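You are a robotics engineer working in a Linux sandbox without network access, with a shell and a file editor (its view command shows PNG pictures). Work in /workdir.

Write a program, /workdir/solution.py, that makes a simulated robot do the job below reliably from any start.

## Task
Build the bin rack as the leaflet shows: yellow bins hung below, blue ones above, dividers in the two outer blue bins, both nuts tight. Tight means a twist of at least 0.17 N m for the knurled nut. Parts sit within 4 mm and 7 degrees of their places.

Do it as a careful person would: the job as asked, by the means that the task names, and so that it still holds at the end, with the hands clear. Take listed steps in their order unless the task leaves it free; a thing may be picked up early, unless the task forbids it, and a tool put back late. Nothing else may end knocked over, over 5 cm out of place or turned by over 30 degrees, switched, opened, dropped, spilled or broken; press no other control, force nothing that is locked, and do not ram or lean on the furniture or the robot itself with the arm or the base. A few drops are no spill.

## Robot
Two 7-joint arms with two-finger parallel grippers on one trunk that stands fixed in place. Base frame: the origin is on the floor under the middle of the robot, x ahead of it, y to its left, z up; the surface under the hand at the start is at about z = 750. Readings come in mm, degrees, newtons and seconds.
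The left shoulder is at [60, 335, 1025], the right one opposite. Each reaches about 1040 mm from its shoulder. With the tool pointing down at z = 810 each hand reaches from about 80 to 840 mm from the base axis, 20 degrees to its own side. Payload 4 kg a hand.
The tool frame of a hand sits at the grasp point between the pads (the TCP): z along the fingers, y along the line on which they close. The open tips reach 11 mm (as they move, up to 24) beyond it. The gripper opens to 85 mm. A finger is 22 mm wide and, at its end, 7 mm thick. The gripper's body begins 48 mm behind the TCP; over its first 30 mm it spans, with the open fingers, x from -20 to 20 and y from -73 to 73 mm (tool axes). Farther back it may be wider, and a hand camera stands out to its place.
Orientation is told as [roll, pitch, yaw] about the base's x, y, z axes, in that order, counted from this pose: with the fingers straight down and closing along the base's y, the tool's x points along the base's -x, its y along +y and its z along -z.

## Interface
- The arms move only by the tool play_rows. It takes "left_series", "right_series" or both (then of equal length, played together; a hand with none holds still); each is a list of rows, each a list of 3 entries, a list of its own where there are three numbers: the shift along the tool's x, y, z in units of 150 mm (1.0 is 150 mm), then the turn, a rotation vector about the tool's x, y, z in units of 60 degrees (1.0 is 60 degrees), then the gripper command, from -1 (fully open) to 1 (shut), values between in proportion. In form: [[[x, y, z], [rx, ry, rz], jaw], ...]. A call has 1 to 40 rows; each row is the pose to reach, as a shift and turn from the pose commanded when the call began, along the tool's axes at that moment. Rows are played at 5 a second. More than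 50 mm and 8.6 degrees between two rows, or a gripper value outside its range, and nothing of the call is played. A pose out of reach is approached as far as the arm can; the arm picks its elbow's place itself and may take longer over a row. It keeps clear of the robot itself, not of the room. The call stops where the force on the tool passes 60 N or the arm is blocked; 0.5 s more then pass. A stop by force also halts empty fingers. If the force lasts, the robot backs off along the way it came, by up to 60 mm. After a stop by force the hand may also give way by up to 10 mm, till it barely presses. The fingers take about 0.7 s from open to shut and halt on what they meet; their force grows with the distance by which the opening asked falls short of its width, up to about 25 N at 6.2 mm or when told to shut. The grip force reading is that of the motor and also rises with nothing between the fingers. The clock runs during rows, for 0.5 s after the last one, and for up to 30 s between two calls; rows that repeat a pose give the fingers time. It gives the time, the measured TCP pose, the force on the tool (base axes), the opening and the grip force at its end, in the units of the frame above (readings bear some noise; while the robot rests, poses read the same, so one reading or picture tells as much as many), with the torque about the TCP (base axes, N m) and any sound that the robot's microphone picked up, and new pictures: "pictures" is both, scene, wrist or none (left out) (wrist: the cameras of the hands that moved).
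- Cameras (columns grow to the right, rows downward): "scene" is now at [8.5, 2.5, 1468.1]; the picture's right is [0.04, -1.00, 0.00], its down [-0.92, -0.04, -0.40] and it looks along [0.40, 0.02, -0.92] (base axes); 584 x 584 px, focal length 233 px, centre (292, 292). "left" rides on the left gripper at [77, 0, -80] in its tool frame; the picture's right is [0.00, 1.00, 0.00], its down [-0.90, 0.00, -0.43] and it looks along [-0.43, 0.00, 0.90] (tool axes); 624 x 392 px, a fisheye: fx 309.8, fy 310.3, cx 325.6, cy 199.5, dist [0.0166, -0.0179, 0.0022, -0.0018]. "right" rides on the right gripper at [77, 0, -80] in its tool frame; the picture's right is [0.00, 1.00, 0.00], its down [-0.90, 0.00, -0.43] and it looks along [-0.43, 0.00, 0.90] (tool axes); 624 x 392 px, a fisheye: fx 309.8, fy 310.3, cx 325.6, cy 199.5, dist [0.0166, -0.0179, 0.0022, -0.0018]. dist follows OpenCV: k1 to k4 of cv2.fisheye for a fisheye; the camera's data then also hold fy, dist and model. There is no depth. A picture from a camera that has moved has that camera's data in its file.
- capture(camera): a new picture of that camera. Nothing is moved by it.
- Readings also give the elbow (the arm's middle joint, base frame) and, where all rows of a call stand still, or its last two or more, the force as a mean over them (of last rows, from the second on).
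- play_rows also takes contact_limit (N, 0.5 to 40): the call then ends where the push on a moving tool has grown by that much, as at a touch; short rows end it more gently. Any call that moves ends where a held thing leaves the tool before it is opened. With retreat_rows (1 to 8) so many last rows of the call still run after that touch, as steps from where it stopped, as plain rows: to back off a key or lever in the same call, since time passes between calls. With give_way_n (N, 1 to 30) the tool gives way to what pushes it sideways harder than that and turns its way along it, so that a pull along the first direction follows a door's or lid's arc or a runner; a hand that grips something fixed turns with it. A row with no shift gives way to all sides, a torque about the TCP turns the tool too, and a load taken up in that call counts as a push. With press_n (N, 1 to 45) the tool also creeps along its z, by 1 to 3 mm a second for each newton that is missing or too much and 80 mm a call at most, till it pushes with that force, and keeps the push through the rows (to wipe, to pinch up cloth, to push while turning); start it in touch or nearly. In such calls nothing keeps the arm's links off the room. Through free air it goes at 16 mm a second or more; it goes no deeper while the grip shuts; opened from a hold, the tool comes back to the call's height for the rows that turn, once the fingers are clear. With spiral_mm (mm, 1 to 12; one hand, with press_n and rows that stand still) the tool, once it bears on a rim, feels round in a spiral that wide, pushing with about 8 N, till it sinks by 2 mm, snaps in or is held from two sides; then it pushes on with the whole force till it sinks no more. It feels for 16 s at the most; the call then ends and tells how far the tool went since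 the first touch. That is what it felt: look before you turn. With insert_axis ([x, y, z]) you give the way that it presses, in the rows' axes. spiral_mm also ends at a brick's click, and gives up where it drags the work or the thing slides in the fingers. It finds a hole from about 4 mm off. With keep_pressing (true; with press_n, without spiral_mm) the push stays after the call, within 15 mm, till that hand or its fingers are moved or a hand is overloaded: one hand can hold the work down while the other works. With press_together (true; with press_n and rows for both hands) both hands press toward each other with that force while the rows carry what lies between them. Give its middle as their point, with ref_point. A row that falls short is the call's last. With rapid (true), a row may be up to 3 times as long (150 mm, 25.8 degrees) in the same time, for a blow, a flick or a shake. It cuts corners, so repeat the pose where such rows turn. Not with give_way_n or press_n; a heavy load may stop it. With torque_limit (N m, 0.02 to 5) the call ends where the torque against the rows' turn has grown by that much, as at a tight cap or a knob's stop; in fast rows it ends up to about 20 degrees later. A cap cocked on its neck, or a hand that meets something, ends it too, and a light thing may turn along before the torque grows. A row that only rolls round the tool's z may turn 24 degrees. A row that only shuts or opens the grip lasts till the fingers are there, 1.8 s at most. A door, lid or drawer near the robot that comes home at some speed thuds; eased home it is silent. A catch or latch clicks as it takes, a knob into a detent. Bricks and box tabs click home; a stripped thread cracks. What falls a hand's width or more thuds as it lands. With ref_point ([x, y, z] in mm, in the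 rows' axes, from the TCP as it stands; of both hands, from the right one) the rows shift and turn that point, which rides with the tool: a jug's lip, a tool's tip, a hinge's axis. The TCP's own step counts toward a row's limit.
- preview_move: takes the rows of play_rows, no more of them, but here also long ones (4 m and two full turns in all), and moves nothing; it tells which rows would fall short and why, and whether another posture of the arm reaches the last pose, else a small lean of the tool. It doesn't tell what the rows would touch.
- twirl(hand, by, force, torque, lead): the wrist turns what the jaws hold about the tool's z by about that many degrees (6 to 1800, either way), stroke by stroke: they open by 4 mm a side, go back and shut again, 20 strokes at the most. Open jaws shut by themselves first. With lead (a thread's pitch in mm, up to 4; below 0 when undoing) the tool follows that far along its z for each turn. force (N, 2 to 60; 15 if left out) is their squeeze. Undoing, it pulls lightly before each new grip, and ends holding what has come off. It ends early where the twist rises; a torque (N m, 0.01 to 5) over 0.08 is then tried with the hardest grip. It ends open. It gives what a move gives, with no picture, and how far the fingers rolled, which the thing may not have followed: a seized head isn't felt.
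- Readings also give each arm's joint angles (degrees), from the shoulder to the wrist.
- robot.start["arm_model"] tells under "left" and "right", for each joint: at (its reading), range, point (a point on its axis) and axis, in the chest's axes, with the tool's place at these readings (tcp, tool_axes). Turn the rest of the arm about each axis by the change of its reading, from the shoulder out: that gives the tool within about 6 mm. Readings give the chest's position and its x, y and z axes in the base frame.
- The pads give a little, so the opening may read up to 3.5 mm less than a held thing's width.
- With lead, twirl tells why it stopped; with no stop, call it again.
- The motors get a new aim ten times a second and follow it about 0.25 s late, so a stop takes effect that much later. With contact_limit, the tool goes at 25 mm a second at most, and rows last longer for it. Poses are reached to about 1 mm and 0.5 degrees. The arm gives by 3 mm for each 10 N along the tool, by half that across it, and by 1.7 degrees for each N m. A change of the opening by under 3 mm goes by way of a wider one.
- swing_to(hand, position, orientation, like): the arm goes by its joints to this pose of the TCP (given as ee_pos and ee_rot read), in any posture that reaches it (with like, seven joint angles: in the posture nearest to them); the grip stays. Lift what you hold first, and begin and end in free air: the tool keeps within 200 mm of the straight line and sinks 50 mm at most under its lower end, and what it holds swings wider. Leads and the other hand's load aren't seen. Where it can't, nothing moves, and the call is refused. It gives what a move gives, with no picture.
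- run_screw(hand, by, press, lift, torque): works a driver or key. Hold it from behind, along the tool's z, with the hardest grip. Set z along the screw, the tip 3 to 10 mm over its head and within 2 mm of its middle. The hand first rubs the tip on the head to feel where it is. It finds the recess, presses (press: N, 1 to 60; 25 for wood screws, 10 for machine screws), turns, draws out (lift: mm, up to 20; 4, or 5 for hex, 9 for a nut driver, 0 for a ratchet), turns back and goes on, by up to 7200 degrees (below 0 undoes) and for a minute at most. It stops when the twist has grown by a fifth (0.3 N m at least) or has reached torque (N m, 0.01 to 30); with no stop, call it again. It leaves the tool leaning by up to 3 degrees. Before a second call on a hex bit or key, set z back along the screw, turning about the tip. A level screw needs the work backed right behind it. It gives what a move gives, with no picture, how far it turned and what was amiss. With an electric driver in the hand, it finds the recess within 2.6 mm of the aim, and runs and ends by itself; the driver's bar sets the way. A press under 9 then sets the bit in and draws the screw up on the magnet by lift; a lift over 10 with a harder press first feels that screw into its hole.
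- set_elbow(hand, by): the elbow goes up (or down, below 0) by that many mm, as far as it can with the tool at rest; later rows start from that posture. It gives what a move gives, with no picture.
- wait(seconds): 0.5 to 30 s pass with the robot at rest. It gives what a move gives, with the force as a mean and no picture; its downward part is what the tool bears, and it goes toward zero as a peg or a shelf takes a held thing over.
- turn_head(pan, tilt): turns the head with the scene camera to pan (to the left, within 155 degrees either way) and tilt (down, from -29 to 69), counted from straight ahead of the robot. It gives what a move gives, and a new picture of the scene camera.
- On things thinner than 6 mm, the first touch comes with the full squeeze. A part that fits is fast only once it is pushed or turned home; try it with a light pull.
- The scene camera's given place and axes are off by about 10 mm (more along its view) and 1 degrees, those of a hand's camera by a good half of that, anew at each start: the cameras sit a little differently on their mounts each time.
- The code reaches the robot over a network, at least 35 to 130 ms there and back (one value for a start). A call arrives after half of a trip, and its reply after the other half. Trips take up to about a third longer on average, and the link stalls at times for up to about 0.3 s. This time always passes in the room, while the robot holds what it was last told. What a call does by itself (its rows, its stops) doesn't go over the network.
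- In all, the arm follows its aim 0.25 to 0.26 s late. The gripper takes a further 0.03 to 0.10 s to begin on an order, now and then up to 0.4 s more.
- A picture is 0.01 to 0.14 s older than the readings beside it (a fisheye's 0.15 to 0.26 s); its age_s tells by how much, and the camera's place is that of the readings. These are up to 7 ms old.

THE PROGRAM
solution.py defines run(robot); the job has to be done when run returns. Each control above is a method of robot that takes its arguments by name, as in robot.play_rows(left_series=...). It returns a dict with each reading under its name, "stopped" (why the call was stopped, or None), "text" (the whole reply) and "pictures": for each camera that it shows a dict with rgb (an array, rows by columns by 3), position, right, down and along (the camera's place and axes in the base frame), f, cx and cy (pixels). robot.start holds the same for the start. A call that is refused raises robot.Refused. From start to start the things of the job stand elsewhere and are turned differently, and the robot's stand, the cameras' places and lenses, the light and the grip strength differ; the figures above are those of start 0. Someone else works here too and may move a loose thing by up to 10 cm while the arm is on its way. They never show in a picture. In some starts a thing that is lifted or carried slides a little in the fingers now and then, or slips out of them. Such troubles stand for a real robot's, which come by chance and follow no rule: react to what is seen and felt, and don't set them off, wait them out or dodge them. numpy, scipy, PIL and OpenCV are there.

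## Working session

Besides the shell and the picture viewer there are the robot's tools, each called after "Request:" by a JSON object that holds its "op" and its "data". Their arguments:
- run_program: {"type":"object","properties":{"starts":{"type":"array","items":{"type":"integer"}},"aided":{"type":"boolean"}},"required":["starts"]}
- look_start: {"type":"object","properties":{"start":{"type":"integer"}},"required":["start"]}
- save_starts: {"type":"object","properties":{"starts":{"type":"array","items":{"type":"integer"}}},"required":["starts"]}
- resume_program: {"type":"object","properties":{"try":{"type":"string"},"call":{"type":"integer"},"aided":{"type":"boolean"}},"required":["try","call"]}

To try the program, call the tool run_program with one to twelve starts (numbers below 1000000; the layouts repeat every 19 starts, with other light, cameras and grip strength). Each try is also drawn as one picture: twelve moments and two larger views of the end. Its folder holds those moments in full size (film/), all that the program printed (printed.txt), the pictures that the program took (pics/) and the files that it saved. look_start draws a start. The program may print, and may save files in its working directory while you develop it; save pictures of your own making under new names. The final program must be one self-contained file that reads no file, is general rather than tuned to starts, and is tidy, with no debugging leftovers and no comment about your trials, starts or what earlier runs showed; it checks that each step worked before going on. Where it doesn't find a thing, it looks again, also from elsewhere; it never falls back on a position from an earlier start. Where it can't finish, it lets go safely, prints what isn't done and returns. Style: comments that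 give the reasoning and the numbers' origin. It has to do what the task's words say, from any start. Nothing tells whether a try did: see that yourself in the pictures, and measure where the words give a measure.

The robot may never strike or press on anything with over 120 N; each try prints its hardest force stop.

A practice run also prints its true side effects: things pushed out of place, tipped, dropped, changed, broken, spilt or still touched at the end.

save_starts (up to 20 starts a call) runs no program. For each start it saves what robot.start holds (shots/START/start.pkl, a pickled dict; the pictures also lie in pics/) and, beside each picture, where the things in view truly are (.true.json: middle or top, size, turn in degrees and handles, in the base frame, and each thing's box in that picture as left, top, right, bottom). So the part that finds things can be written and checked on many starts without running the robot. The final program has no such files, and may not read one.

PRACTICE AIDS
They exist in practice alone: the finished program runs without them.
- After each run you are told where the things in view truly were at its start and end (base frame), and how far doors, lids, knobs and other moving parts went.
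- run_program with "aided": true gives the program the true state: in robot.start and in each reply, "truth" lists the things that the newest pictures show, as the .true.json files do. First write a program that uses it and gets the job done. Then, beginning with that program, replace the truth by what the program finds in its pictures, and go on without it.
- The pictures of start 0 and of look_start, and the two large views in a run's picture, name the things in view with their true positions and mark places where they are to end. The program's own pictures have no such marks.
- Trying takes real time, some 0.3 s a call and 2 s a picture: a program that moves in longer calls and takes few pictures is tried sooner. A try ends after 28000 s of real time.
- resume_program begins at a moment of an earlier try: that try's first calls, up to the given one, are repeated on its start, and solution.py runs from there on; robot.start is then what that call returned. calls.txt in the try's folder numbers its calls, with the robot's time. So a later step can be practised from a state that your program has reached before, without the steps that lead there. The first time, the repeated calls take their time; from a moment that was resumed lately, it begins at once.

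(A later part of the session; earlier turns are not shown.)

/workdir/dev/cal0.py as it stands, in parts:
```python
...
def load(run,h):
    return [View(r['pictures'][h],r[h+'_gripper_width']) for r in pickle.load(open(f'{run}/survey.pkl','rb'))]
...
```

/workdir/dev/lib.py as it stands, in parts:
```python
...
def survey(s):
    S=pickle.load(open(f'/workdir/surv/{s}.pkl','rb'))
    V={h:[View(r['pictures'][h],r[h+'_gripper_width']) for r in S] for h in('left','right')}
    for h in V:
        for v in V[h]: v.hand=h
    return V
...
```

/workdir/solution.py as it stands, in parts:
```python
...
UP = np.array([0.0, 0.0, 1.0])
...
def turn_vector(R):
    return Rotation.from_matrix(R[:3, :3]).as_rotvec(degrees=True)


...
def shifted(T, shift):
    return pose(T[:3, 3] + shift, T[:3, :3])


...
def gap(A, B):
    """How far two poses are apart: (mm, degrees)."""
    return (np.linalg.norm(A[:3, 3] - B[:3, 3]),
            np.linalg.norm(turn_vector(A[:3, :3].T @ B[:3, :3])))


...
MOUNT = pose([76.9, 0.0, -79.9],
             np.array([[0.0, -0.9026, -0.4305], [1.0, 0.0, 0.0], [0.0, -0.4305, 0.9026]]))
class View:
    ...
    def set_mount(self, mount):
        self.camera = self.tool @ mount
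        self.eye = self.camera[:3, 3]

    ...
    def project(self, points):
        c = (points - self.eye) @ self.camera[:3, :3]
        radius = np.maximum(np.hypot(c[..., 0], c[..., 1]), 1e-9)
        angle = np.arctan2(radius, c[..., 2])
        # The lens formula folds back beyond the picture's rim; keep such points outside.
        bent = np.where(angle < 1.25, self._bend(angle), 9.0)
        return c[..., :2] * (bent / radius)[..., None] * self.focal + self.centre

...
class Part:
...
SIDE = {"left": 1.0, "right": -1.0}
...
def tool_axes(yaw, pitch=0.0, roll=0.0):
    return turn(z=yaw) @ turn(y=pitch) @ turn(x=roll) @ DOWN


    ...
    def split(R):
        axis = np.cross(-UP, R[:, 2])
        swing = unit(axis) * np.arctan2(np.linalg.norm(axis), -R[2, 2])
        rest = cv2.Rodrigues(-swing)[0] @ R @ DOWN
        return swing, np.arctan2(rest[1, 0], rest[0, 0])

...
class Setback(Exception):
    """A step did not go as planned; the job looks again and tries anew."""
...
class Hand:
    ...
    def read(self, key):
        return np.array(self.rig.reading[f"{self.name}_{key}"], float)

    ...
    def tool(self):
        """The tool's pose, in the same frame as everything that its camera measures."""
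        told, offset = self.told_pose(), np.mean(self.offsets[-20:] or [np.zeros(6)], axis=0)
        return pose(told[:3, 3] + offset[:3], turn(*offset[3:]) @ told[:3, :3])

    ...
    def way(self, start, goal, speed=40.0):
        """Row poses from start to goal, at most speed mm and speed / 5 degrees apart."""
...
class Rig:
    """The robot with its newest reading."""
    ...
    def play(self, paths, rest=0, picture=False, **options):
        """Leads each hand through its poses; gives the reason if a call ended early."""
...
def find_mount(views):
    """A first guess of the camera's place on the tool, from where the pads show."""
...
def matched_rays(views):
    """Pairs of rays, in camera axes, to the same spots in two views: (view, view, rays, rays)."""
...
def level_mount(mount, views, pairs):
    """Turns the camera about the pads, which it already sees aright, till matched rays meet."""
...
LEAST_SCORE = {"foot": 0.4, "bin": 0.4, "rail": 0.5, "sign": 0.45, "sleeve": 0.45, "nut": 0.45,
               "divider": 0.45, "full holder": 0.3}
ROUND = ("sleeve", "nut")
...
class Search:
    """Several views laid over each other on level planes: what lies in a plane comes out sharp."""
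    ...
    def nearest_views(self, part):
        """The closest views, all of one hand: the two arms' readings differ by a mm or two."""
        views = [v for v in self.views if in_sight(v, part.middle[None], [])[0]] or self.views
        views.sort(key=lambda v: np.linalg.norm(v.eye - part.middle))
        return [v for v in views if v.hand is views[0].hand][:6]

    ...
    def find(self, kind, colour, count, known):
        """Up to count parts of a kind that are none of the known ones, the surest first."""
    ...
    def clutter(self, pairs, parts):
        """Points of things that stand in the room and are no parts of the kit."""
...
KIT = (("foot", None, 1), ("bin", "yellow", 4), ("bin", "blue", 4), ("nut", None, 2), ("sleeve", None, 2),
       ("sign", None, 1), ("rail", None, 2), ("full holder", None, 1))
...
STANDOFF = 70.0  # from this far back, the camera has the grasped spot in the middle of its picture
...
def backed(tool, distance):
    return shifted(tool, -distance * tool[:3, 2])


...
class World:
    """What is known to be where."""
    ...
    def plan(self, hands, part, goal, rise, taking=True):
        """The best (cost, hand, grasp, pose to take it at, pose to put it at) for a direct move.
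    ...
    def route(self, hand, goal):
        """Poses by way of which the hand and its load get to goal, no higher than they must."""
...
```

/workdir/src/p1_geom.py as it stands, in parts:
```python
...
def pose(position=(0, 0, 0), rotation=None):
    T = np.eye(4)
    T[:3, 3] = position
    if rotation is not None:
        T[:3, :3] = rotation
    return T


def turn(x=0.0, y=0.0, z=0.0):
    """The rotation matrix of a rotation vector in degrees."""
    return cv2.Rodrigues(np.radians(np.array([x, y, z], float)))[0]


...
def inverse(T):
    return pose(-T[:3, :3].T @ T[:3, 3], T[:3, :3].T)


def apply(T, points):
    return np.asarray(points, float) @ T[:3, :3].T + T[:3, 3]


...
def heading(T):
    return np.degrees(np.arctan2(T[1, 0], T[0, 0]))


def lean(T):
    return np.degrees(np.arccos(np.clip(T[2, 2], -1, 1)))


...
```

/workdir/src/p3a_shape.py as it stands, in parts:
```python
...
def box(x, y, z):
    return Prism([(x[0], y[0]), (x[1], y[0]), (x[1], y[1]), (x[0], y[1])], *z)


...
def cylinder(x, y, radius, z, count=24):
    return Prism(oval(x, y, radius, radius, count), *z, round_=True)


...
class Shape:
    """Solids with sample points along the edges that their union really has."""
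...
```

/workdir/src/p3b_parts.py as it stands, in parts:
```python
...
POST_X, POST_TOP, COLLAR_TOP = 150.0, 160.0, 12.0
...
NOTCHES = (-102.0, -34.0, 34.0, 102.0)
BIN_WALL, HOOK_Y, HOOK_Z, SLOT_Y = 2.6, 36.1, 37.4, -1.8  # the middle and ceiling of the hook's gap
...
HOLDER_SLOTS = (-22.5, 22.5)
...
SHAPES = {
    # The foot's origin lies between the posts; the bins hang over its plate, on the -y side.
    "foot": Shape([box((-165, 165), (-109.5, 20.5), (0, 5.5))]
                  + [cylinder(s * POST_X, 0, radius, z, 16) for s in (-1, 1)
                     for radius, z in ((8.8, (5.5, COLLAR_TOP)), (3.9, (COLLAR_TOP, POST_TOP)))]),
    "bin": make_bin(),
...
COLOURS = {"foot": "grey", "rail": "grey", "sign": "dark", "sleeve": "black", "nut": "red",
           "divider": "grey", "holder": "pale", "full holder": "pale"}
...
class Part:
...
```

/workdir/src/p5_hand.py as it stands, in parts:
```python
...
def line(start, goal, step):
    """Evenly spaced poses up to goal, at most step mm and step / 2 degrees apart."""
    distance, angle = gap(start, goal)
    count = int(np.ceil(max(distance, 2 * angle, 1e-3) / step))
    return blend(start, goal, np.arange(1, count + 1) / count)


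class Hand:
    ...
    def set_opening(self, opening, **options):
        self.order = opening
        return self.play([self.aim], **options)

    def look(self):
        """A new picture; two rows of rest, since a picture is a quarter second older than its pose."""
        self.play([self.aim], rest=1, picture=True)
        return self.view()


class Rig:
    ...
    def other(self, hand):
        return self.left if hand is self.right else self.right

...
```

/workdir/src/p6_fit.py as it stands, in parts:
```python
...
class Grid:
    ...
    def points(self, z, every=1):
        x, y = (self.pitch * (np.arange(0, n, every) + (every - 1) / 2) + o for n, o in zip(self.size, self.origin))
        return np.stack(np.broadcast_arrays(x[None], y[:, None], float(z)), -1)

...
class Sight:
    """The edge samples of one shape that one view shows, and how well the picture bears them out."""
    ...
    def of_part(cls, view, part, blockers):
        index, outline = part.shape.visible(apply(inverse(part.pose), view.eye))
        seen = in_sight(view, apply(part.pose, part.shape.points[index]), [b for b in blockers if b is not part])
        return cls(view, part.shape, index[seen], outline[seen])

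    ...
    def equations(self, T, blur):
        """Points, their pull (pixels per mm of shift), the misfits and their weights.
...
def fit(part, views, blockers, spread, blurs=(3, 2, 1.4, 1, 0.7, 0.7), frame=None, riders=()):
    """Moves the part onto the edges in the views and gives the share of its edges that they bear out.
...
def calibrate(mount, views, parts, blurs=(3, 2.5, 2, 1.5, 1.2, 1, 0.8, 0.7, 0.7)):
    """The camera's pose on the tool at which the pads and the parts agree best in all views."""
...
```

View /workdir/tmp/a.png

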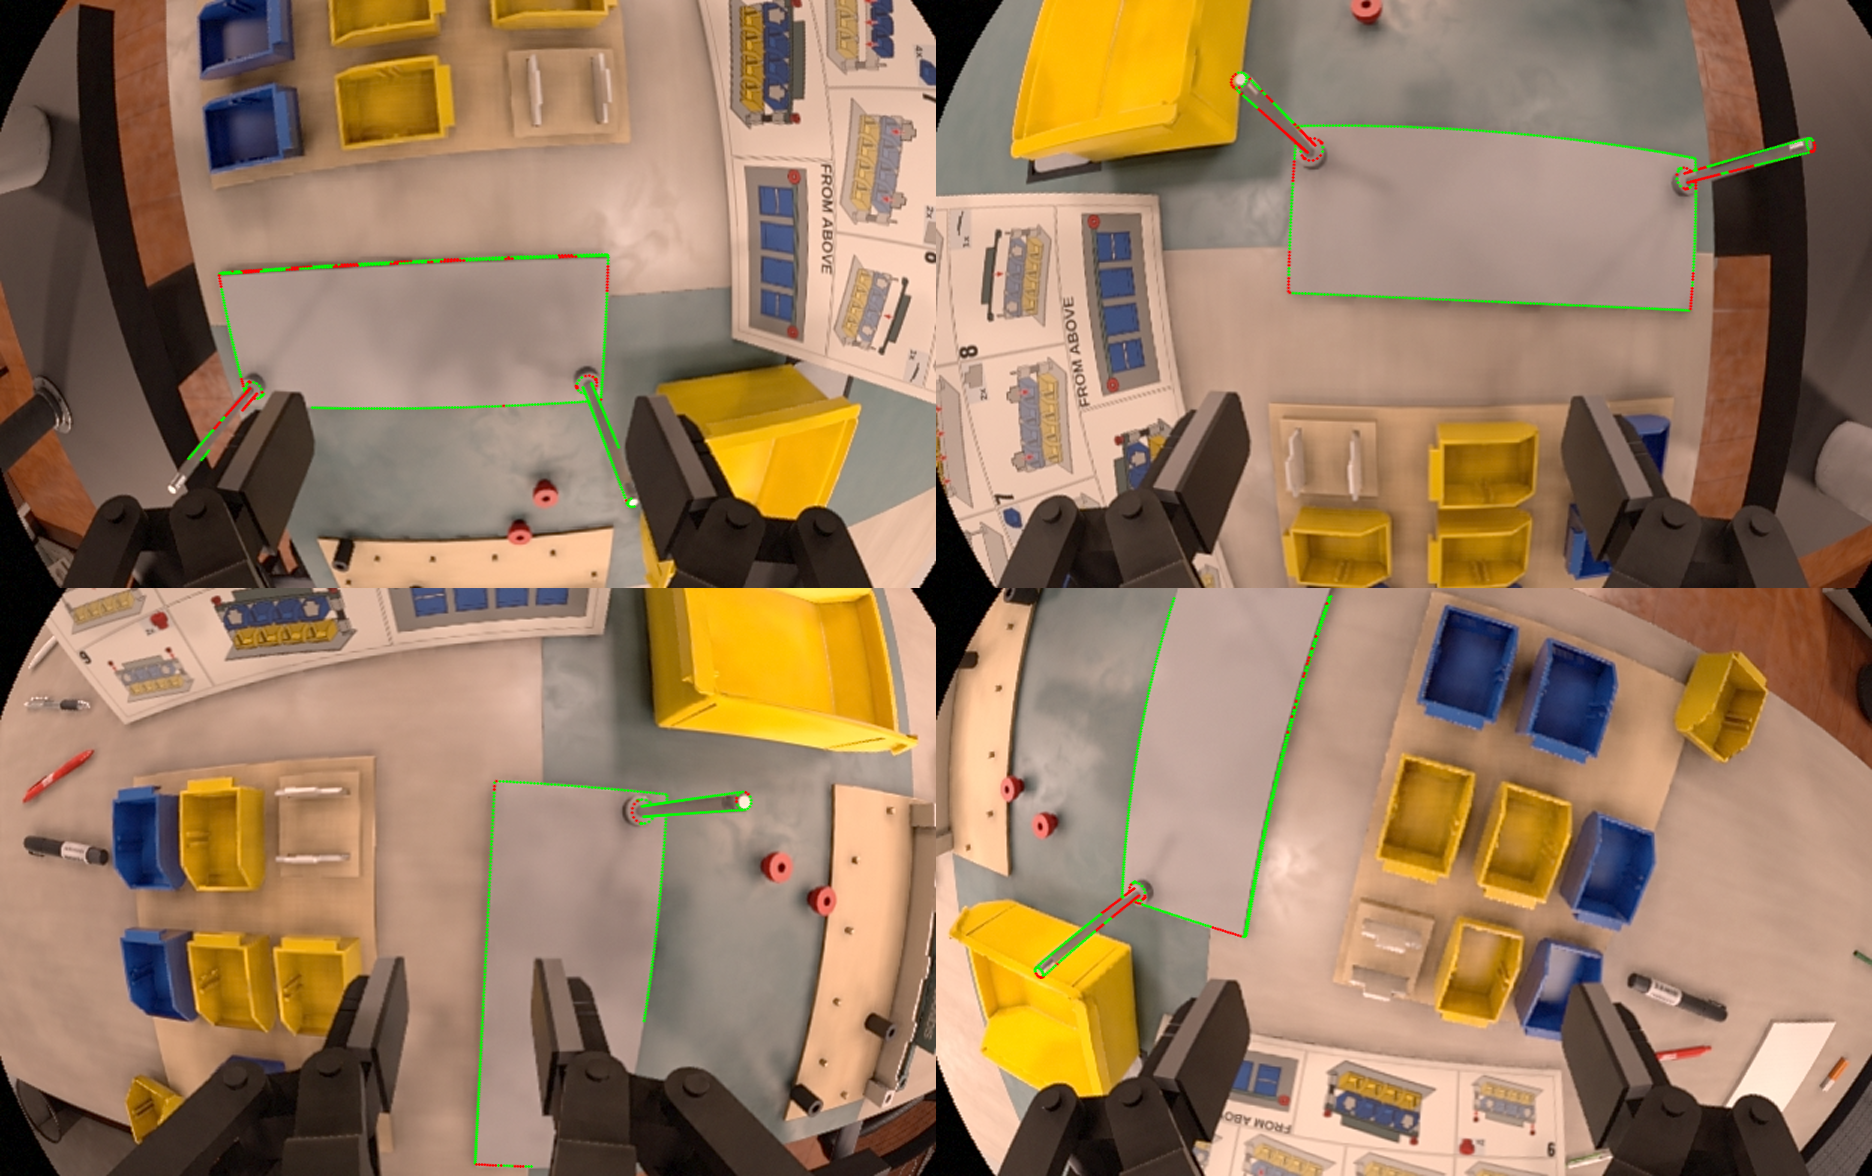

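```bash
cd /workdir; cat > dev/t_foot2.py <<'E'
import sys; sys.path.insert(0,'dev')
from lib import *
cv2.setNumThreads(1)
M=pickle.load(open('tmp/mounts2.pkl','rb'))
SHAPES['plate']=Shape([box((-165,165),(-65,65),(0,5.5))]); COLOURS['plate']='grey'
SHAPES['post']=Shape([cylinder(0,0,8.8,(5.5,12),16),cylinder(0,0,3.9,(12,160),16)]); COLOURS['post']='grey'
for s in map(int,sys.argv[1:]):
    V=survey(s); ps,C=pickle.load(open(f'tmp/world{s}.pkl','rb'))
    for h in V:
        P=[Part(*p) for p in ps]; F=P.pop(0).pose
        F=pose([*F[:2,3],750],turn(z=heading(F)))
        pl=Part('plate',F@pose([0,-44.5,0])); P.append(pl)
        m=calibrate(M[s,h],V[h],P)
        out=[]
        for x in(-150,150):
            po=Part('post',pl.pose@pose([x,40,0])); sc=fit(po,V[h],P,(4,4,3,1,1,0))
            D=inverse(pl.pose)@po.pose; out.append(np.r_[apply(D,[0,0,10]),apply(D,[0,0,160]),sc])
        print(s,h[0],'%.1f %.2f'%(pl.pose[2,3],lean(pl.pose)),*out)
E
export OMP_NUM_THREADS=1; python dev/t_foot2.py 0 1 2 3 4 5 6 7
```

```text
0 l 750.4 0.78 [-151.2    39.44    7.71 -151.12   36.97  157.69    0.74] [148.82  39.48  10.82 148.87  37.15 160.81   0.64]
0 r 750.8 0.99 [-150.91   40.     10.87 -150.08   41.72  160.86    0.51] [150.23  40.1    5.82 151.08  42.16 155.8    0.68]
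1 l 750.9 0.60 [-149.66   39.13    9.2  -148.98   38.5   159.2     0.67] [151.05  36.83   7.26 150.28  37.97 157.26   0.68]
1 r 750.5 1.52 [-149.99   39.59    8.23 -150.47   36.24  158.19    0.8 ] [150.17  39.48  13.52 150.5   36.38 163.49   0.72]
2 l 749.8 0.64 [-151.14   40.51   10.84 -151.32   41.16  160.84    0.7 ] [150.74  41.07   7.9  148.9   41.66 157.89   0.7 ]
2 r 751.5 1.37 [-150.47   41.15   12.68 -150.49   44.12  162.65    0.75] [150.69  40.77  11.06 150.26  44.42 161.01   0.7 ]
3 l 750.0 1.15 [-150.24   39.92    7.54 -150.8    36.04  157.49    0.67] [149.67  38.73  10.31 150.38  36.51 160.29   0.69]
3 r 750.6 0.42 [-152.05   39.36    8.08 -149.87   40.9   158.05    0.66] [150.01  39.8    5.32 150.16  40.95 155.32   0.6 ]
4 l 749.8 1.24 [-151.04   39.59    7.14 -150.97   36.61  157.11    0.73] [148.71  38.85  11.29 149.06  35.83 161.26   0.78]
4 r 750.2 1.05 [-151.03   39.38   10.62 -151.21   38.05  160.61    0.64] [150.27  40.04   6.67 151.22  37.16 156.64   0.66]
5 l 750.2 0.26 [-150.17   39.92    8.21 -149.11   38.13  158.19    0.69] [150.24  39.18   9.54 149.72  37.8  159.53   0.75]
5 r 751.0 1.66 [-150.63   41.36   14.03 -151.18   44.94  163.99    0.7 ] [148.72  43.02  13.62 148.95  45.59 163.6    0.78]
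6 l 749.1 0.58 [-151.37   39.68    7.83 -151.55   38.01  157.82    0.71] [147.49  39.07  10.36 148.1   38.14 160.35   0.52]
6 r 751.0 1.02 [-149.58   39.12    9.19 -148.48   37.05  159.17    0.5 ] [150.26  39.84   6.5  151.54  37.3  156.48   0.58]
7 l 749.8 1.21 [-150.35   40.96    7.27 -150.24   36.52  157.21    0.65] [149.48  36.33  12.05 150.79  36.   162.04   0.46]
7 r 751.2 1.17 [-149.49   41.3     8.63 -150.97   42.49  158.62    0.58] [150.43  40.9    8.02 150.5   42.7  158.01   0.59]
```

```bash
cd /workdir; cat > dev/t_foot3.py <<'E'
import sys; sys.path.insert(0,'dev')
from lib import *
cv2.setNumThreads(1)
M=pickle.load(open('tmp/mounts2.pkl','rb'))
def mk(t=5.5,yp=40,top=160,cr=8.8,ct=12,hx=165,hy=65,px=150,pr=3.9):
    return Shape([box((-hx,hx),(-hy-yp,hy-yp),(0,t))]+[cylinder(s*px,0,r,z,16) for s in(-1,1) for r,z in((cr,(t,ct)),(pr,(ct,top)))])
D=[]
for s in range(0,12):
    V=survey(s); ps,C=pickle.load(open(f'tmp/world{s}.pkl','rb'))
    for h in V:
        P=[Part(*p) for p in ps]; F=P.pop(0).pose
        F=pose([*F[:2,3],750],turn(z=heading(F)))@pose([0,-4.5,0])
        calibrate(M[s,h],V[h],P); D.append((V[h],P,F))
def test(**k):
    SHAPES['foot']=mk(**k); sc=[];z=[];ps=[]
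    for V,P,F in D:
        f=Part('foot',F); sc.append(fit(f,V,P,(4,4,2,0,0,2))); z.append(f.pose[2,3])
        su=[]
        for v in V:
            si=Sight.of_part(v,f,P)
            if len(si.points)>4: si.equations(f.pose,0.7); su.append(np.c_[si.support,si.points[:,2]])
        su=np.vstack(su); ps.append([su[su[:,1]>155,0].sum()/100,su[(su[:,1]>20),0].mean(),su[(su[:,1]>k.get('t',5.5)+.1)&(su[:,1]<20),0].mean()])
    print(k,'%.4f z %.2f±%.2f'%(np.mean(sc),np.mean(z),np.std(z)),np.round(np.nanmean(ps,0),3),flush=True)
for k in eval(sys.argv[1]): test(**k)
E
export OMP_NUM_THREADS=1; python dev/t_foot3.py "[{},{'t':4},{'t':5},{'t':6},{'t':7},{'yp':39},{'yp':41},{'top':158},{'top':162},{'cr':8},{'cr':10},{'ct':11},{'ct':13},{'hx':164.5},{'hx':165.5},{'hy':64.5},{'hy':65.5},{'px':149.5},{'px':150.5},{'pr':3.6},{'pr':4.2}]"
```

```text
{} 0.6752 z 750.15±0.56 [0.31 0.69 0.44]
{'t': 4} 0.6932 z 751.82±0.53 [0.23 0.68 0.49]
{'t': 5} 0.6789 z 750.74±0.57 [0.27 0.68 0.46]
{'t': 6} 0.6735 z 749.54±0.54 [0.34 0.69 0.42]
{'t': 7} 0.6739 z 748.42±0.49 [0.4  0.7  0.38]
{'yp': 39} 0.6536 z 750.17±0.79 [0.32 0.64 0.41]
{'yp': 41} 0.6479 z 750.04±0.55 [0.27 0.6  0.42]
{'top': 158} 0.6775 z 750.10±0.55 [0.36 0.7  0.44]
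{'top': 162} 0.6736 z 750.17±0.56 [0.27 0.68 0.44]
{'cr': 8} 0.6750 z 750.12±0.56 [0.31 0.69 0.43]
{'cr': 10} 0.6693 z 750.19±0.59 [0.3  0.68 0.38]
{'ct': 11} 0.6745 z 750.15±0.57 [0.31 0.68 0.44]
{'ct': 13} 0.6760 z 750.14±0.56 [0.31 0.69 0.47]
{'hx': 164.5} 0.6732 z 750.41±0.58 [0.3  0.69 0.45]
{'hx': 165.5} 0.6672 z 749.87±0.57 [0.32 0.67 0.43]
{'hy': 64.5} 0.6801 z 750.95±0.62 [0.27 0.69 0.47]
{'hy': 65.5} 0.6353 z 749.34±0.53 [0.35 0.68 0.41]
{'px': 149.5} 0.6621 z 750.29±0.55 [0.3  0.65 0.42]
{'px': 150.5} 0.6772 z 749.98±0.60 [0.31 0.69 0.46]
{'pr': 3.6} 0.6710 z 750.13±0.57 [0.33 0.67 0.45]
{'pr': 4.2} 0.6621 z 750.14±0.56 [0.28 0.63 0.42]
```

```bash
cd /workdir; python - <<'E'
p='/workdir/src/p3b_parts.py'; s=open(p).read()
s=s.replace('box((-165, 165), (-109.5, 20.5), (0, 5.5))','box((-165, 165), (-105, 25), (0, 6))').replace('((8.8, (5.5, COLLAR_TOP))','((8.6, (6, COLLAR_TOP))')
open(p,'w').write(s)
E
cat > src/p90_job.py <<'E'


# ----------------------------------------------------------------------------
# Looking: the survey of the table and closer looks
# ----------------------------------------------------------------------------
# Where the left camera looks on the table (x, y), from which height, with which yaw, pitch and
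# opening; the right one mirrors it.  Many yaws and openings, as these views also calibrate it.
SURVEY = [(480, 250, 1110, 15, 5, 85), (640, 300, 1090, 25, -10, 60), (560, 60, 1100, 90, 22, 85),
          (560, 280, 1110, 90, 10, 35), (560, 480, 1110, 90, 5, 10), (720, 420, 1100, 180, 22, 85),
          (460, 380, 1100, 180, 5, 60), (660, 150, 1090, 180, 18, 35), (560, 540, 1110, 265, 15, 10),
          (560, 200, 1100, 265, 5, 85)]
TABLE = ((590, -70), (340, 690))  # middle and half size of the part of the table that the arms reach


def viewpoint(spot, height, R):
    """The tool's pose at which the camera sees a spot from that height, above the fingers in its picture."""
    ray = R @ turn(y=-11) @ UP
    eye = spot + ray * (height - spot[2]) / ray[2]
    return pose(eye - R @ MOUNT[:3, 3], R)


def parking(hand):
    return pose([400, SIDE[hand.name] * 520, 1080], tool_axes(SIDE[hand.name] * 40))


class Place:
    """Where a part belongs: its pose on the thing that carries it, and the height it comes down from."""

    def __init__(self, kind, colour, carrier, offset, rise):
        self.kind, self.colour, self.carrier, self.rise = kind, colour or COLOURS[kind], carrier, rise
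        self.offset, self.part = pose(offset), None

    @property
    def pose(self):
        return self.carrier.part.pose @ self.offset


def leaflet(foot):
    """The leaflet's steps in their order, each a list of places."""
    base = Place("foot", None, None, (0, 0, 0), 0)
    base.part = foot

    def on_posts(kind, xs, z, rise):
        return [Place(kind, None, base, (x, 0, z), rise) for x in xs]

    def on_rail(colour, rail):
        return [Place("bin", colour, rail, (x, -HOOK_Y, RAIL_TOP - HOOK_Z), 30) for x in NOTCHES]

    lower, upper = on_posts("rail", [0], 12, 158), on_posts("rail", [0], 84, 86)
    blue = on_rail("blue", upper[0])
    return [lower, on_rail("yellow", lower[0]), on_posts("sleeve", (-POST_X, POST_X), 48, 122), upper, blue,
            [Place("divider", None, outer, (0, SLOT_Y, BIN_WALL), 47) for outer in (blue[0], blue[-1])],
            on_posts("sign", [0], 120, 50), on_posts("nut", (-POST_X, POST_X), 137.5, 32)]


RAIL_TOP = 35.8


class Job:
    def __init__(self, robot):
        self.rig, self.world = Rig(robot), World()
        self.steps = []

    def note(self, *words):
        pass

    def tour(self):
        views = []
        for x, y, height, yaw, pitch, opening in SURVEY:
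            paths = {}
            for hand in self.rig.hands:
                side = SIDE[hand.name]
                hand.order = opening
                paths[hand] = hand.way(hand.aim, viewpoint(np.array([x, side * y, 770]), height,
                                                           tool_axes(side * yaw, pitch)), 42)
            if self.rig.play(paths, rest=3, picture=True):
                for hand in self.rig.hands:
                    views.append(hand.look())
            else:
                views += [hand.view() for hand in self.rig.hands]
        return views

    def survey(self):
        views, pairs = self.tour(), []
        own = {hand: [view for view in views if view.hand is hand] for hand in self.rig.hands}
        for hand in self.rig.hands:
            hand.mount = find_mount(own[hand])
            for view in own[hand]:
                view.set_mount(hand.mount)
            matches = matched_rays(own[hand])
            hand.mount = level_mount(hand.mount, own[hand], matches)
            pairs += matches
        search, parts = Search(views, *TABLE), []
        for kind, colour, count in KIT:
            parts += search.find(kind, colour, count, parts)
        for hand in self.rig.hands:
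            hand.mount = calibrate(hand.mount, own[hand], [Part(p.kind, p.pose, p.colour) for p in parts])
        for part in parts:
            self.refit(part, search.nearest_views(part), parts)
        self.world.clutter = search.clutter(pairs, parts)
        for pair in [p for p in parts if p.kind == "full holder"]:
            parts.remove(pair)
            parts += [Part("holder", pair.pose)] + [Part("divider", pair.pose @ pose([0, y, 0])) for y in HOLDER_SLOTS]
        self.world.parts = parts
        foot = parts[0]
        foot.placed = True
        self.steps = leaflet(foot)

    def refit(self, part, views, blockers=None, spread=(3, 3, 1.0, 0.5, 0.5, 2), riders=()):
        before = part.pose
        spread = np.array(spread, float)
        if part.kind in ROUND:
            spread[5] = 0
        if part.kind == "foot":
            spread[3:5] = 0
            part.pose = pose(part.pose[:3, 3], turn(z=heading(part.pose)))
        blockers = self.world.parts if blockers is None else blockers
        score = fit(part, views, blockers, spread, riders=riders)
        self.note("refit", part, before, views, score)
        return score

    # ------------------------------------------------------------------------
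    def travel(self, hand, goal, picture=False):
        vias = self.world.route(hand, goal)
        if vias is None:
            raise Setback("no free way")
        speed = 30 if hand.load else 42
        path = [T for a, b in zip([hand.aim] + vias, vias) if max(gap(a, b)) > 0.01 for T in hand.way(a, b, speed)]
        stop = hand.play(path or [goal], rest=2, picture=picture)
        if stop:
            raise Setback(stop)

    def park(self, hand):
        if gap(hand.aim, parking(hand))[0] > 30:
            self.travel(hand, parking(hand))

    def take(self, hand, part, grasp, at):
        symmetry = inverse(part.pose) @ at
        self.park(self.rig.other(hand))
        hand.order = grasp.wide
        self.travel(hand, backed(at @ grasp.pose, STANDOFF), picture=True)
        views = [hand.view()]
        if self.refit(part, views) < LEAST_SCORE[part.kind]:
            raise Setback(f"the {part} is not where it was")
        stop = hand.play(line(hand.aim, backed(part.pose @ symmetry @ grasp.pose, 25), 8), rest=2, picture=True,
                         contact_limit=6)
        views.append(hand.view())
        if stop or self.refit(part, views, spread=(2, 2, 1, 0.5, 0.5, 1.5)) < LEAST_SCORE[part.kind]:
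            raise Setback(f"the {part} is not where it was")
        part.pose = part.pose @ symmetry
        goal = part.pose @ grasp.pose
        stop = hand.play([backed(goal, 25), *line(backed(goal, 25), goal, 3)], rest=1, contact_limit=5)
        self.note("down", stop, hand)
        if stop:
            raise Setback(f"the fingers met something at the {part}")
        hand.set_opening(0, rest=1)
        self.note("shut", hand.opening, grasp.width, hand)
        if not grasp.width - 4.5 < hand.opening < grasp.width + 2:
            raise Setback(f"the grip on the {part} reads {hand.opening} mm")
        # The pads have centred the part and turned it flat to them.
        slip = inverse(hand.tool) @ part.pose @ grasp.pose
        hand.grip = pose(slip[:3, 3] * [1, 0, 1], turn(y=turn_vector(slip)[1])) @ inverse(grasp.pose)
        hand.load, hand.grasp = part, grasp
        stop = hand.play(hand.way(hand.aim, shifted(hand.aim, 45 * UP), 10), rest=2, picture=True)
        self.note("lifted", stop, hand)
        self.check_grip(hand, hand.view())

    def check_grip(self, hand, view):
        part = hand.load
        before = part.pose = view.tool @ hand.grip
        score = fit(part, [view], [], (2, 0.4, 2, 0.5, 2.5, 0 if part.kind in ROUND else 0.5), frame=view.tool)
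        self.note("grip", part, before, [view], score)
        hand.grip = inverse(view.tool) @ part.pose
        return score

    def check_rack(self, view):
        foot, *riders = [p for p in self.world.parts if p.placed]
        return self.refit(foot, [view], spread=(2, 2, 0.7, 0, 0, 0.4), riders=riders)

    def bring(self, hand, place, to):
        symmetry = inverse(place.pose) @ to

        def goal():
            return place.pose @ symmetry @ inverse(hand.grip)

        self.travel(hand, shifted(goal(), place.rise * UP), picture=True)
        view = hand.view()
        self.check_grip(hand, view)
        self.check_rack(view)
        return goal()

    def choose(self, step):
        best = None
        place = next(place for place in step if not place.part)
        for part in self.world.parts:
            if (part.kind, part.colour) == (place.kind, place.colour) and not part.placed:
                plans = self.world.plan(self.rig.hands, part, place.pose, place.rise)
                if plans and (best is None or plans[0][0] < best[2][0]):
                    best = (place, part, plans[0])
        return best
E
cat > dev/d_base.py <<'E'


# ---------------- development only ----------------
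import pickle, base64, time, zlib, copyreg, os
np.set_printoptions(precision=2, suppress=True, linewidth=200)
LOG = open('dev.txt', 'w')
def vec(A, B):
    D = inverse(A) @ B
    return np.r_[D[:3, 3], turn_vector(D)]
def overlay(v, parts, blockers, z=2):
    im = cv2.resize((255 * (v.rgb[..., ::-1] / 255.) ** 0.7).astype('u1'), None, fx=z, fy=z, interpolation=cv2.INTER_CUBIC)
    for p in parts:
        s = Sight.of_part(v, p, blockers)
        if len(s.points) < 2: continue
        s.equations(p.pose, 0.8)
        for u, w in zip(v.project(apply(p.pose, s.points)), s.support):
            cv2.circle(im, tuple(np.round(((u + .5) * z - .5) * 16).astype(int)), 13, (0, 255, 0) if w > 0.25 else (0, 0, 255), -1, cv2.LINE_AA, 4)
    return im
CALLS = [0]; SHOT = [0]
_call = Rig.call
def call(self, control, **a):
    CALLS[0] += 1
    r = _call(self, control, **a)
    if control != 'play_rows' or r['stopped'] or any(k in a for k in ('press_n', 'torque_limit')):
        print(f'  #{CALLS[0]} {control}', {k: v for k, v in a.items() if 'series' not in k}, '|', ' / '.join(l for l in r['text'].split('\n') if not l.startswith(('left', 'right', 'time_s', 'chest', 'head')))[:400], file=LOG, flush=True)
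    return r
Rig.call = call
def note(self, what, *w):
    out = [f'#{CALLS[0]} t{self.rig.reading["time_s"]:.0f}', what]
    if w and isinstance(w[0], Part) and len(w) == 4:
        p, before, views, score = w
        out += [str(p), np.round(p.pose[:3, 3], 1), 'd', vec(before, p.pose), '%.2f' % score, 'seen %.0f' % getattr(p, 'seen', -1)]
        if self.steps:
            SHOT[0] += 1; out.append(f'o{SHOT[0]:03d}')
            ps = [p] if p.kind != 'foot' else [q for q in self.world.parts if q.placed]
            cv2.imwrite(f'o{SHOT[0]:03d}.jpg', overlay(views[-1], ps, self.world.parts if what != 'grip' else []), [1, 85])
    else:
        for x in w:
            if isinstance(x, Hand): out += [x.name[0], x.tool[:3, 3], 'err', vec(x.aim, x.tool), 'F', x.read('force'), 'M', x.read('moment'), 'w', x.opening]
            elif isinstance(x, float): out.append('%.2f' % x)
            else: out.append(x)
    print(*out, file=LOG, flush=True)
Job.note = note
class P(pickle.Pickler):
    def reducer_override(self, o):
        if isinstance(o, Shape):
            for k, v in SHAPES.items():
                if v is o: return _shape, (k,)
        return NotImplemented
    def persistent_id(self, o):
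        if isinstance(o, type) and o.__name__ in ('Job', 'Rig', 'Hand', 'World', 'Part', 'Place', 'Grasp'): return o.__name__
        if o is _shape: return '_shape'
def _shape(k): return SHAPES[k]
class U(pickle.Unpickler):
    def persistent_load(self, n): return globals()[n]
def snap(job, **extra):
    import io
    rig = job.rig; keep = rig.robot, rig.reading; rig.robot = rig.reading = None
    b = io.BytesIO(); P(b).dump((job, extra, CALLS[0])); rig.robot, rig.reading = keep
    open(f'state{CALLS[0]:04d}.bin', 'wb').write(zlib.compress(b.getvalue()))
    print(f'SNAP {CALLS[0]}', file=LOG, flush=True)
def thaw(robot, blob=None):
    import io
    job, extra, CALLS[0] = U(io.BytesIO(zlib.decompress(blob or base64.b64decode(STATE)))).load()
    job.rig.robot, job.rig.reading = robot, robot.start
    return job, extra
E
cat > dev/mk.sh <<'E'
#!/bin/bash
# usage: mk.sh main.py [state.bin] -> src/p*.py + dev base + main (+ embedded state) into solution.py
cd /workdir; cat $(LC_ALL=C ls src/p[0-9]*.py) dev/d_base.py $1 > solution.py
if [ -n "$2" ]; then echo "STATE = '$(base64 -w0 $2)'" >> solution.py; else echo "STATE = None" >> solution.py; fi
python -m py_compile solution.py && wc -l solution.py
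E
cat > dev/m1.py <<'E'
def run(robot):
    job = Job(robot); job.survey(); snap(job)
    place, part, (cost, hand, grasp, at, to) = job.choose(job.steps[0])
    job.note('plan', hand.name, cost, grasp.pose[:3, 3], grasp.pose[:3, 2])
    job.take(hand, part, grasp, at)
    goal = job.bring(hand, place, to)
    snap(job, hand=hand, goal=goal, place=place)
    top = shifted(goal, 148 * UP)
    hand.play(line(hand.aim, shifted(top, 3 * UP), 3), rest=2); job.note('above', hand)
    for dz in (2, 1, 0, -1, -2, -3, -4, -6, -8):
        s = hand.play(line(hand.aim, shifted(top, dz * UP), 0.5), rest=2); job.note('dz', dz, hand)
        if abs(hand.read('force')[2]) > 8: break
    job.check_grip(hand, hand.look())
E
dev/mk.sh dev/m1.py
```

```text
1552 solution.py
```

Request:
{"op": "run_program", "data": {"starts": [0]}}

```text
start 0: the program ran to its end; ended at 111 s after 29 calls; force stops 0; side effects: rack rail0 is still touched; picture: runs/013_start0/film.png
truly, at the start (base frame, mm): rack foot middle [511.0, -21.0, 830.0], turned -98.0 degrees; bin rail middle [449.0, -329.0, 779.0], turned 2.0 degrees; small bin middle [376.0, 461.0, 770.0], turned 141.0 degrees; small bin middle [458.0, 290.0, 778.0], turned -90.0 degrees; small bin middle [458.0, 214.0, 778.0], turned -90.0 degrees; small bin middle [570.0, 290.0, 778.0], turned -90.0 degrees; spacer sleeve middle [329.0, -27.0, 768.0], turned 36.0 degrees; bin divider middle [553.0, 214.0, 782.0], turned -90.0 degrees; bin rail middle [451.0, -377.0, 779.0], turned 2.0 degrees; small bin middle [346.0, 290.0, 778.0], turned -90.0 degrees; small bin middle [346.0, 214.0, 778.0], turned -90.0 degrees; small bin middle [458.0, 366.0, 778.0], turned -90.0 degrees; small bin middle [570.0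, 366.0, 778.0], turned -90.0 degrees; spacer sleeve middle [330.0, -192.0, 768.0], turned -146.0 degrees; bin divider middle [598.0, 214.0, 782.0], turned -90.0 degrees; header sign middle [452.0, -425.0, 784.0], turned 2.0 degrees
truly, at the end (base frame, mm): rack foot middle [511.0, -21.0, 830.0], turned -98.0 degrees; bin rail middle [552.0, -30.0, 931.0], turned -98.0 degrees; small bin middle [376.0, 461.0, 770.0], turned 141.0 degrees; small bin middle [458.0, 290.0, 778.0], turned -90.0 degrees; small bin middle [458.0, 214.0, 778.0], turned -90.0 degrees; small bin middle [570.0, 290.0, 778.0], turned -90.0 degrees; spacer sleeve middle [329.0, -27.0, 768.0], turned 36.0 degrees; bin divider middle [553.0, 214.0, 782.0], turned -90.0 degrees; bin rail middle [451.0, -377.0, 779.0], turned 2.0 degrees; small bin middle [346.0, 290.0, 778.0], turned -90.0 degrees; small bin middle [346.0, 214.0, 778.0], turned -90.0 degrees; small bin middle [458.0, 366.0, 778.0], turned -90.0 degrees; small bin middle [570.0, 366.0, 778.0], turned -90.0 degrees; spacer sleeve middle [330.0, -192.0, 768.0], turned -146.0 degrees; bin divider middle [598.0, 214.0, 782.0], turned -90.0 degrees; header sign middle [452.0, -425.0, 784.0], turned 2.0 degrees
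```

```bash
cd /workdir/runs/013_start0; ls; cut -c1-230 dev.txt; python - <<'E'
import cv2,glob,numpy as np
f=sorted(glob.glob('o*.jpg')); ims=[cv2.resize(cv2.imread(x),None,fx=.62,fy=.62,interpolation=cv2.INTER_AREA) for x in f]
while len(ims)%2: ims.append(ims[0]*0)
cv2.imwrite('/workdir/tmp/a.png',np.vstack([np.hstack(ims[i:i+2]) for i in range(0,len(ims),2)]))
E
```

```text
calls.txt
dev.txt
film
film.png
o001.jpg
o002.jpg
o003.jpg
o004.jpg
o005.jpg
o006.jpg
pics
printed.txt
solution.py
state0010.bin
state0018.bin
#10 t32 refit foot [550.4 -26.4 750. ] d [ 0.07 -0.05  1.18 -0.23  0.04 -0.02] 0.65 seen 2683
#10 t32 refit yellow bin [376.  460.8 747.6] d [-0.01 -0.06  1.13  0.02 -0.03 -0.06] 0.70 seen 1073
#10 t32 refit yellow bin [458.6 289.8 756.8] d [ 0.01 -0.08  1.29 -0.23 -0.1   0.03] 0.67 seen 1239
#10 t32 refit yellow bin [571.2 290.1 757.3] d [-0.01 -0.17  0.73 -0.17 -0.05 -0.01] 0.67 seen 1293
#10 t32 refit yellow bin [458.8 213.9 756.7] d [-0.11 -0.01  1.54 -0.18  0.04  0.1 ] 0.64 seen 1126
#10 t32 refit blue bin [346.5 289.9 755. ] d [ 0.08  0.11  0.99  0.04 -0.12  0.18] 0.66 seen 827
#10 t32 refit blue bin [346.5 213.5 755.3] d [-0.16  0.21  1.35  0.04  0.1  -0.11] 0.65 seen 884
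#10 t32 refit blue bin [458.5 365.7 754.9] d [-0.17 -0.02  0.94  0.04  0.24 -0.02] 0.61 seen 972
#10 t32 refit blue bin [571.  365.4 756. ] d [-0.12 -0.18  1.03 -0.08  0.18  0.03] 0.60 seen 1236
#10 t32 refit nut [ 528.  -260.6  757.4] d [-0.1   0.04  1.05  0.02  0.04  0.  ] 0.83 seen 228
#10 t32 refit nut [ 581.6 -277.1  757.2] d [-0.11 -0.04  1.23 -0.02  0.    0.  ] 0.76 seen 232
#10 t32 refit sleeve [ 328.5 -192.4  747.5] d [-0.03  0.11  1.42  0.05  0.13  0.  ] 0.83 seen 246
#10 t32 refit sleeve [327.4 -27.  746.9] d [ 0.    0.11  1.18  0.12  0.11 -0.  ] 0.77 seen 184
#10 t32 refit sign [ 451.2 -425.6  756.7] d [-0.21  0.18  1.64  0.17  0.02 -0.03] 0.70 seen 2337
#10 t32 refit rail [ 450.  -377.2  757.1] d [-0.13 -0.17  1.69 -0.41 -0.05 -0.06] 0.72 seen 2061
#10 t32 refit rail [ 448.5 -329.   757.1] d [-0.1  -0.15  1.65 -0.32 -0.03 -0.02] 0.61 seen 1944
#10 t32 refit full holder [576.1 213.6 758. ] d [-0.03  0.17  0.6   0.14  0.07 -0.06] 0.54 seen 1097
SNAP 10
#10 t32 plan right 0.38 [ 0.   0.  39.5] [ 0.  0. -1.]
#13 t76 refit rail [ 447.9 -329.   757.2] d [-0.51  0.05  0.04 -0.05  0.05  0.02] 0.75 seen 306 o001
#14 t79 refit rail [ 447.9 -329.   757.5] d [-0.04  0.01  0.29 -0.02 -0.15 -0.05] 0.75 seen 534 o002
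#15 t82 down None r [ 447.52 -329.77  796.61] err [-0.23  0.28  0.28 -0.06 -0.09  0.01] F [0.  0.3 0.1] M [-0.04  0.04 -0.02] w 20.4
#16 t83 shut 2.50 3.20 r [ 447.62 -329.77  796.61] err [-0.13  0.28  0.28 -0.06 -0.09  0.01] F [-0.2  0.  -0.4] M [ 0.02 -0.18 -0.02] w 2.5
#17 t86 lifted None r [ 448.42 -329.57  841.71] err [ 0.47  0.07  0.13 -0.05 -0.06  0.01] F [-0.5  0.1 -1.2] M [ 0.01 -0.06  0.03] w 2.5
#17 t86 grip rail [ 447.4 -329.3  802.3] d [-1.3  -0.16 -0.09 -0.05  1.17 -0.1 ] 0.58 seen 77 o003
#18 t94 grip rail [550.7 -22.8 920.1] d [-3.61  0.36 -0.83  0.13  3.54  0.27] 0.72 seen 78 o004
#18 t94 refit foot [550.8 -27.  750.6] d [ 0.61  0.46  0.55  0.    0.   -0.1 ] 0.84 seen 238 o005
SNAP 18
#19 t96 above r [550.22 -28.38 955.01] err [ 0.13  0.24 -1.15  0.27 -0.16 -0.19] F [0.  0.1 0.3] M [ 0.17 -0.04  0.01] w 2.5
#20 t97 dz 2 r [550.32 -28.18 953.91] err [-0.14  0.05 -0.59  0.19 -0.17 -0.07] F [-0.2  0.1  0. ] M [ 0.14 -0.01 -0.03] w 2.5
#21 t99 dz 1 r [550.72 -28.88 951.91] err [ 0.46 -0.32 -0.02 -0.13  0.04 -0.19] F [-1.2 -1.2 -0.8] M [ 0.2  -0.03 -0.01] w 2.5
#22 t100 dz 0 r [550.82 -28.48 951.11] err [ 0.07 -0.37 -0.26 -0.13 -0.06 -0.19] F [ 0.3  0.1 -1.5] M [ 0.17 -0.05 -0.04] w 2.5
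#23 t102 dz -1 r [550.92 -28.78 950.01] err [ 0.34 -0.51 -0.13 -0.13 -0.06 -0.19] F [-0.1 -0.6 -0.5] M [ 0.19 -0.04  0.  ] w 2.5
#24 t103 dz -2 r [550.82 -28.48 948.91] err [ 0.05 -0.37 -0.06 -0.13 -0.06 -0.19] F [ 0.  -0.3 -0.7] M [ 0.21 -0.01  0.01] w 2.5
#25 t105 dz -3 r [550.92 -28.38 948.61] err [-0.   -0.45 -0.76 -0.13  0.04 -0.19] F [-0.6 -1.6  1.2] M [ 0.16 -0.06 -0.02] w 2.5
#26 t106 dz -4 r [550.92 -28.38 948.61] err [ 0.08 -0.45 -1.76 -0.13  0.04 -0.19] F [-0.9 -1.6  3.2] M [ 0.13 -0.01  0.01] w 2.5
#27 t108 dz -6 r [550.92 -28.38 948.61] err [ 0.24 -0.45 -3.75 -0.03  0.04 -0.19] F [-1.3 -0.9  5.7] M [0.14 0.05 0.  ] w 2.5
#28 t110 dz -8 r [550.92 -28.28 948.61] err [ 0.3  -0.43 -5.76 -0.03  0.04 -0.19] F [-1.3 -1.7 10.4] M [0.07 0.03 0.01] w 2.5
#29 t111 grip rail [551.9 -24.6 906.3] d [-2.51  0.15 -1.78  0.01  3.71 -0.1 ] 0.75 seen 76 o006
```

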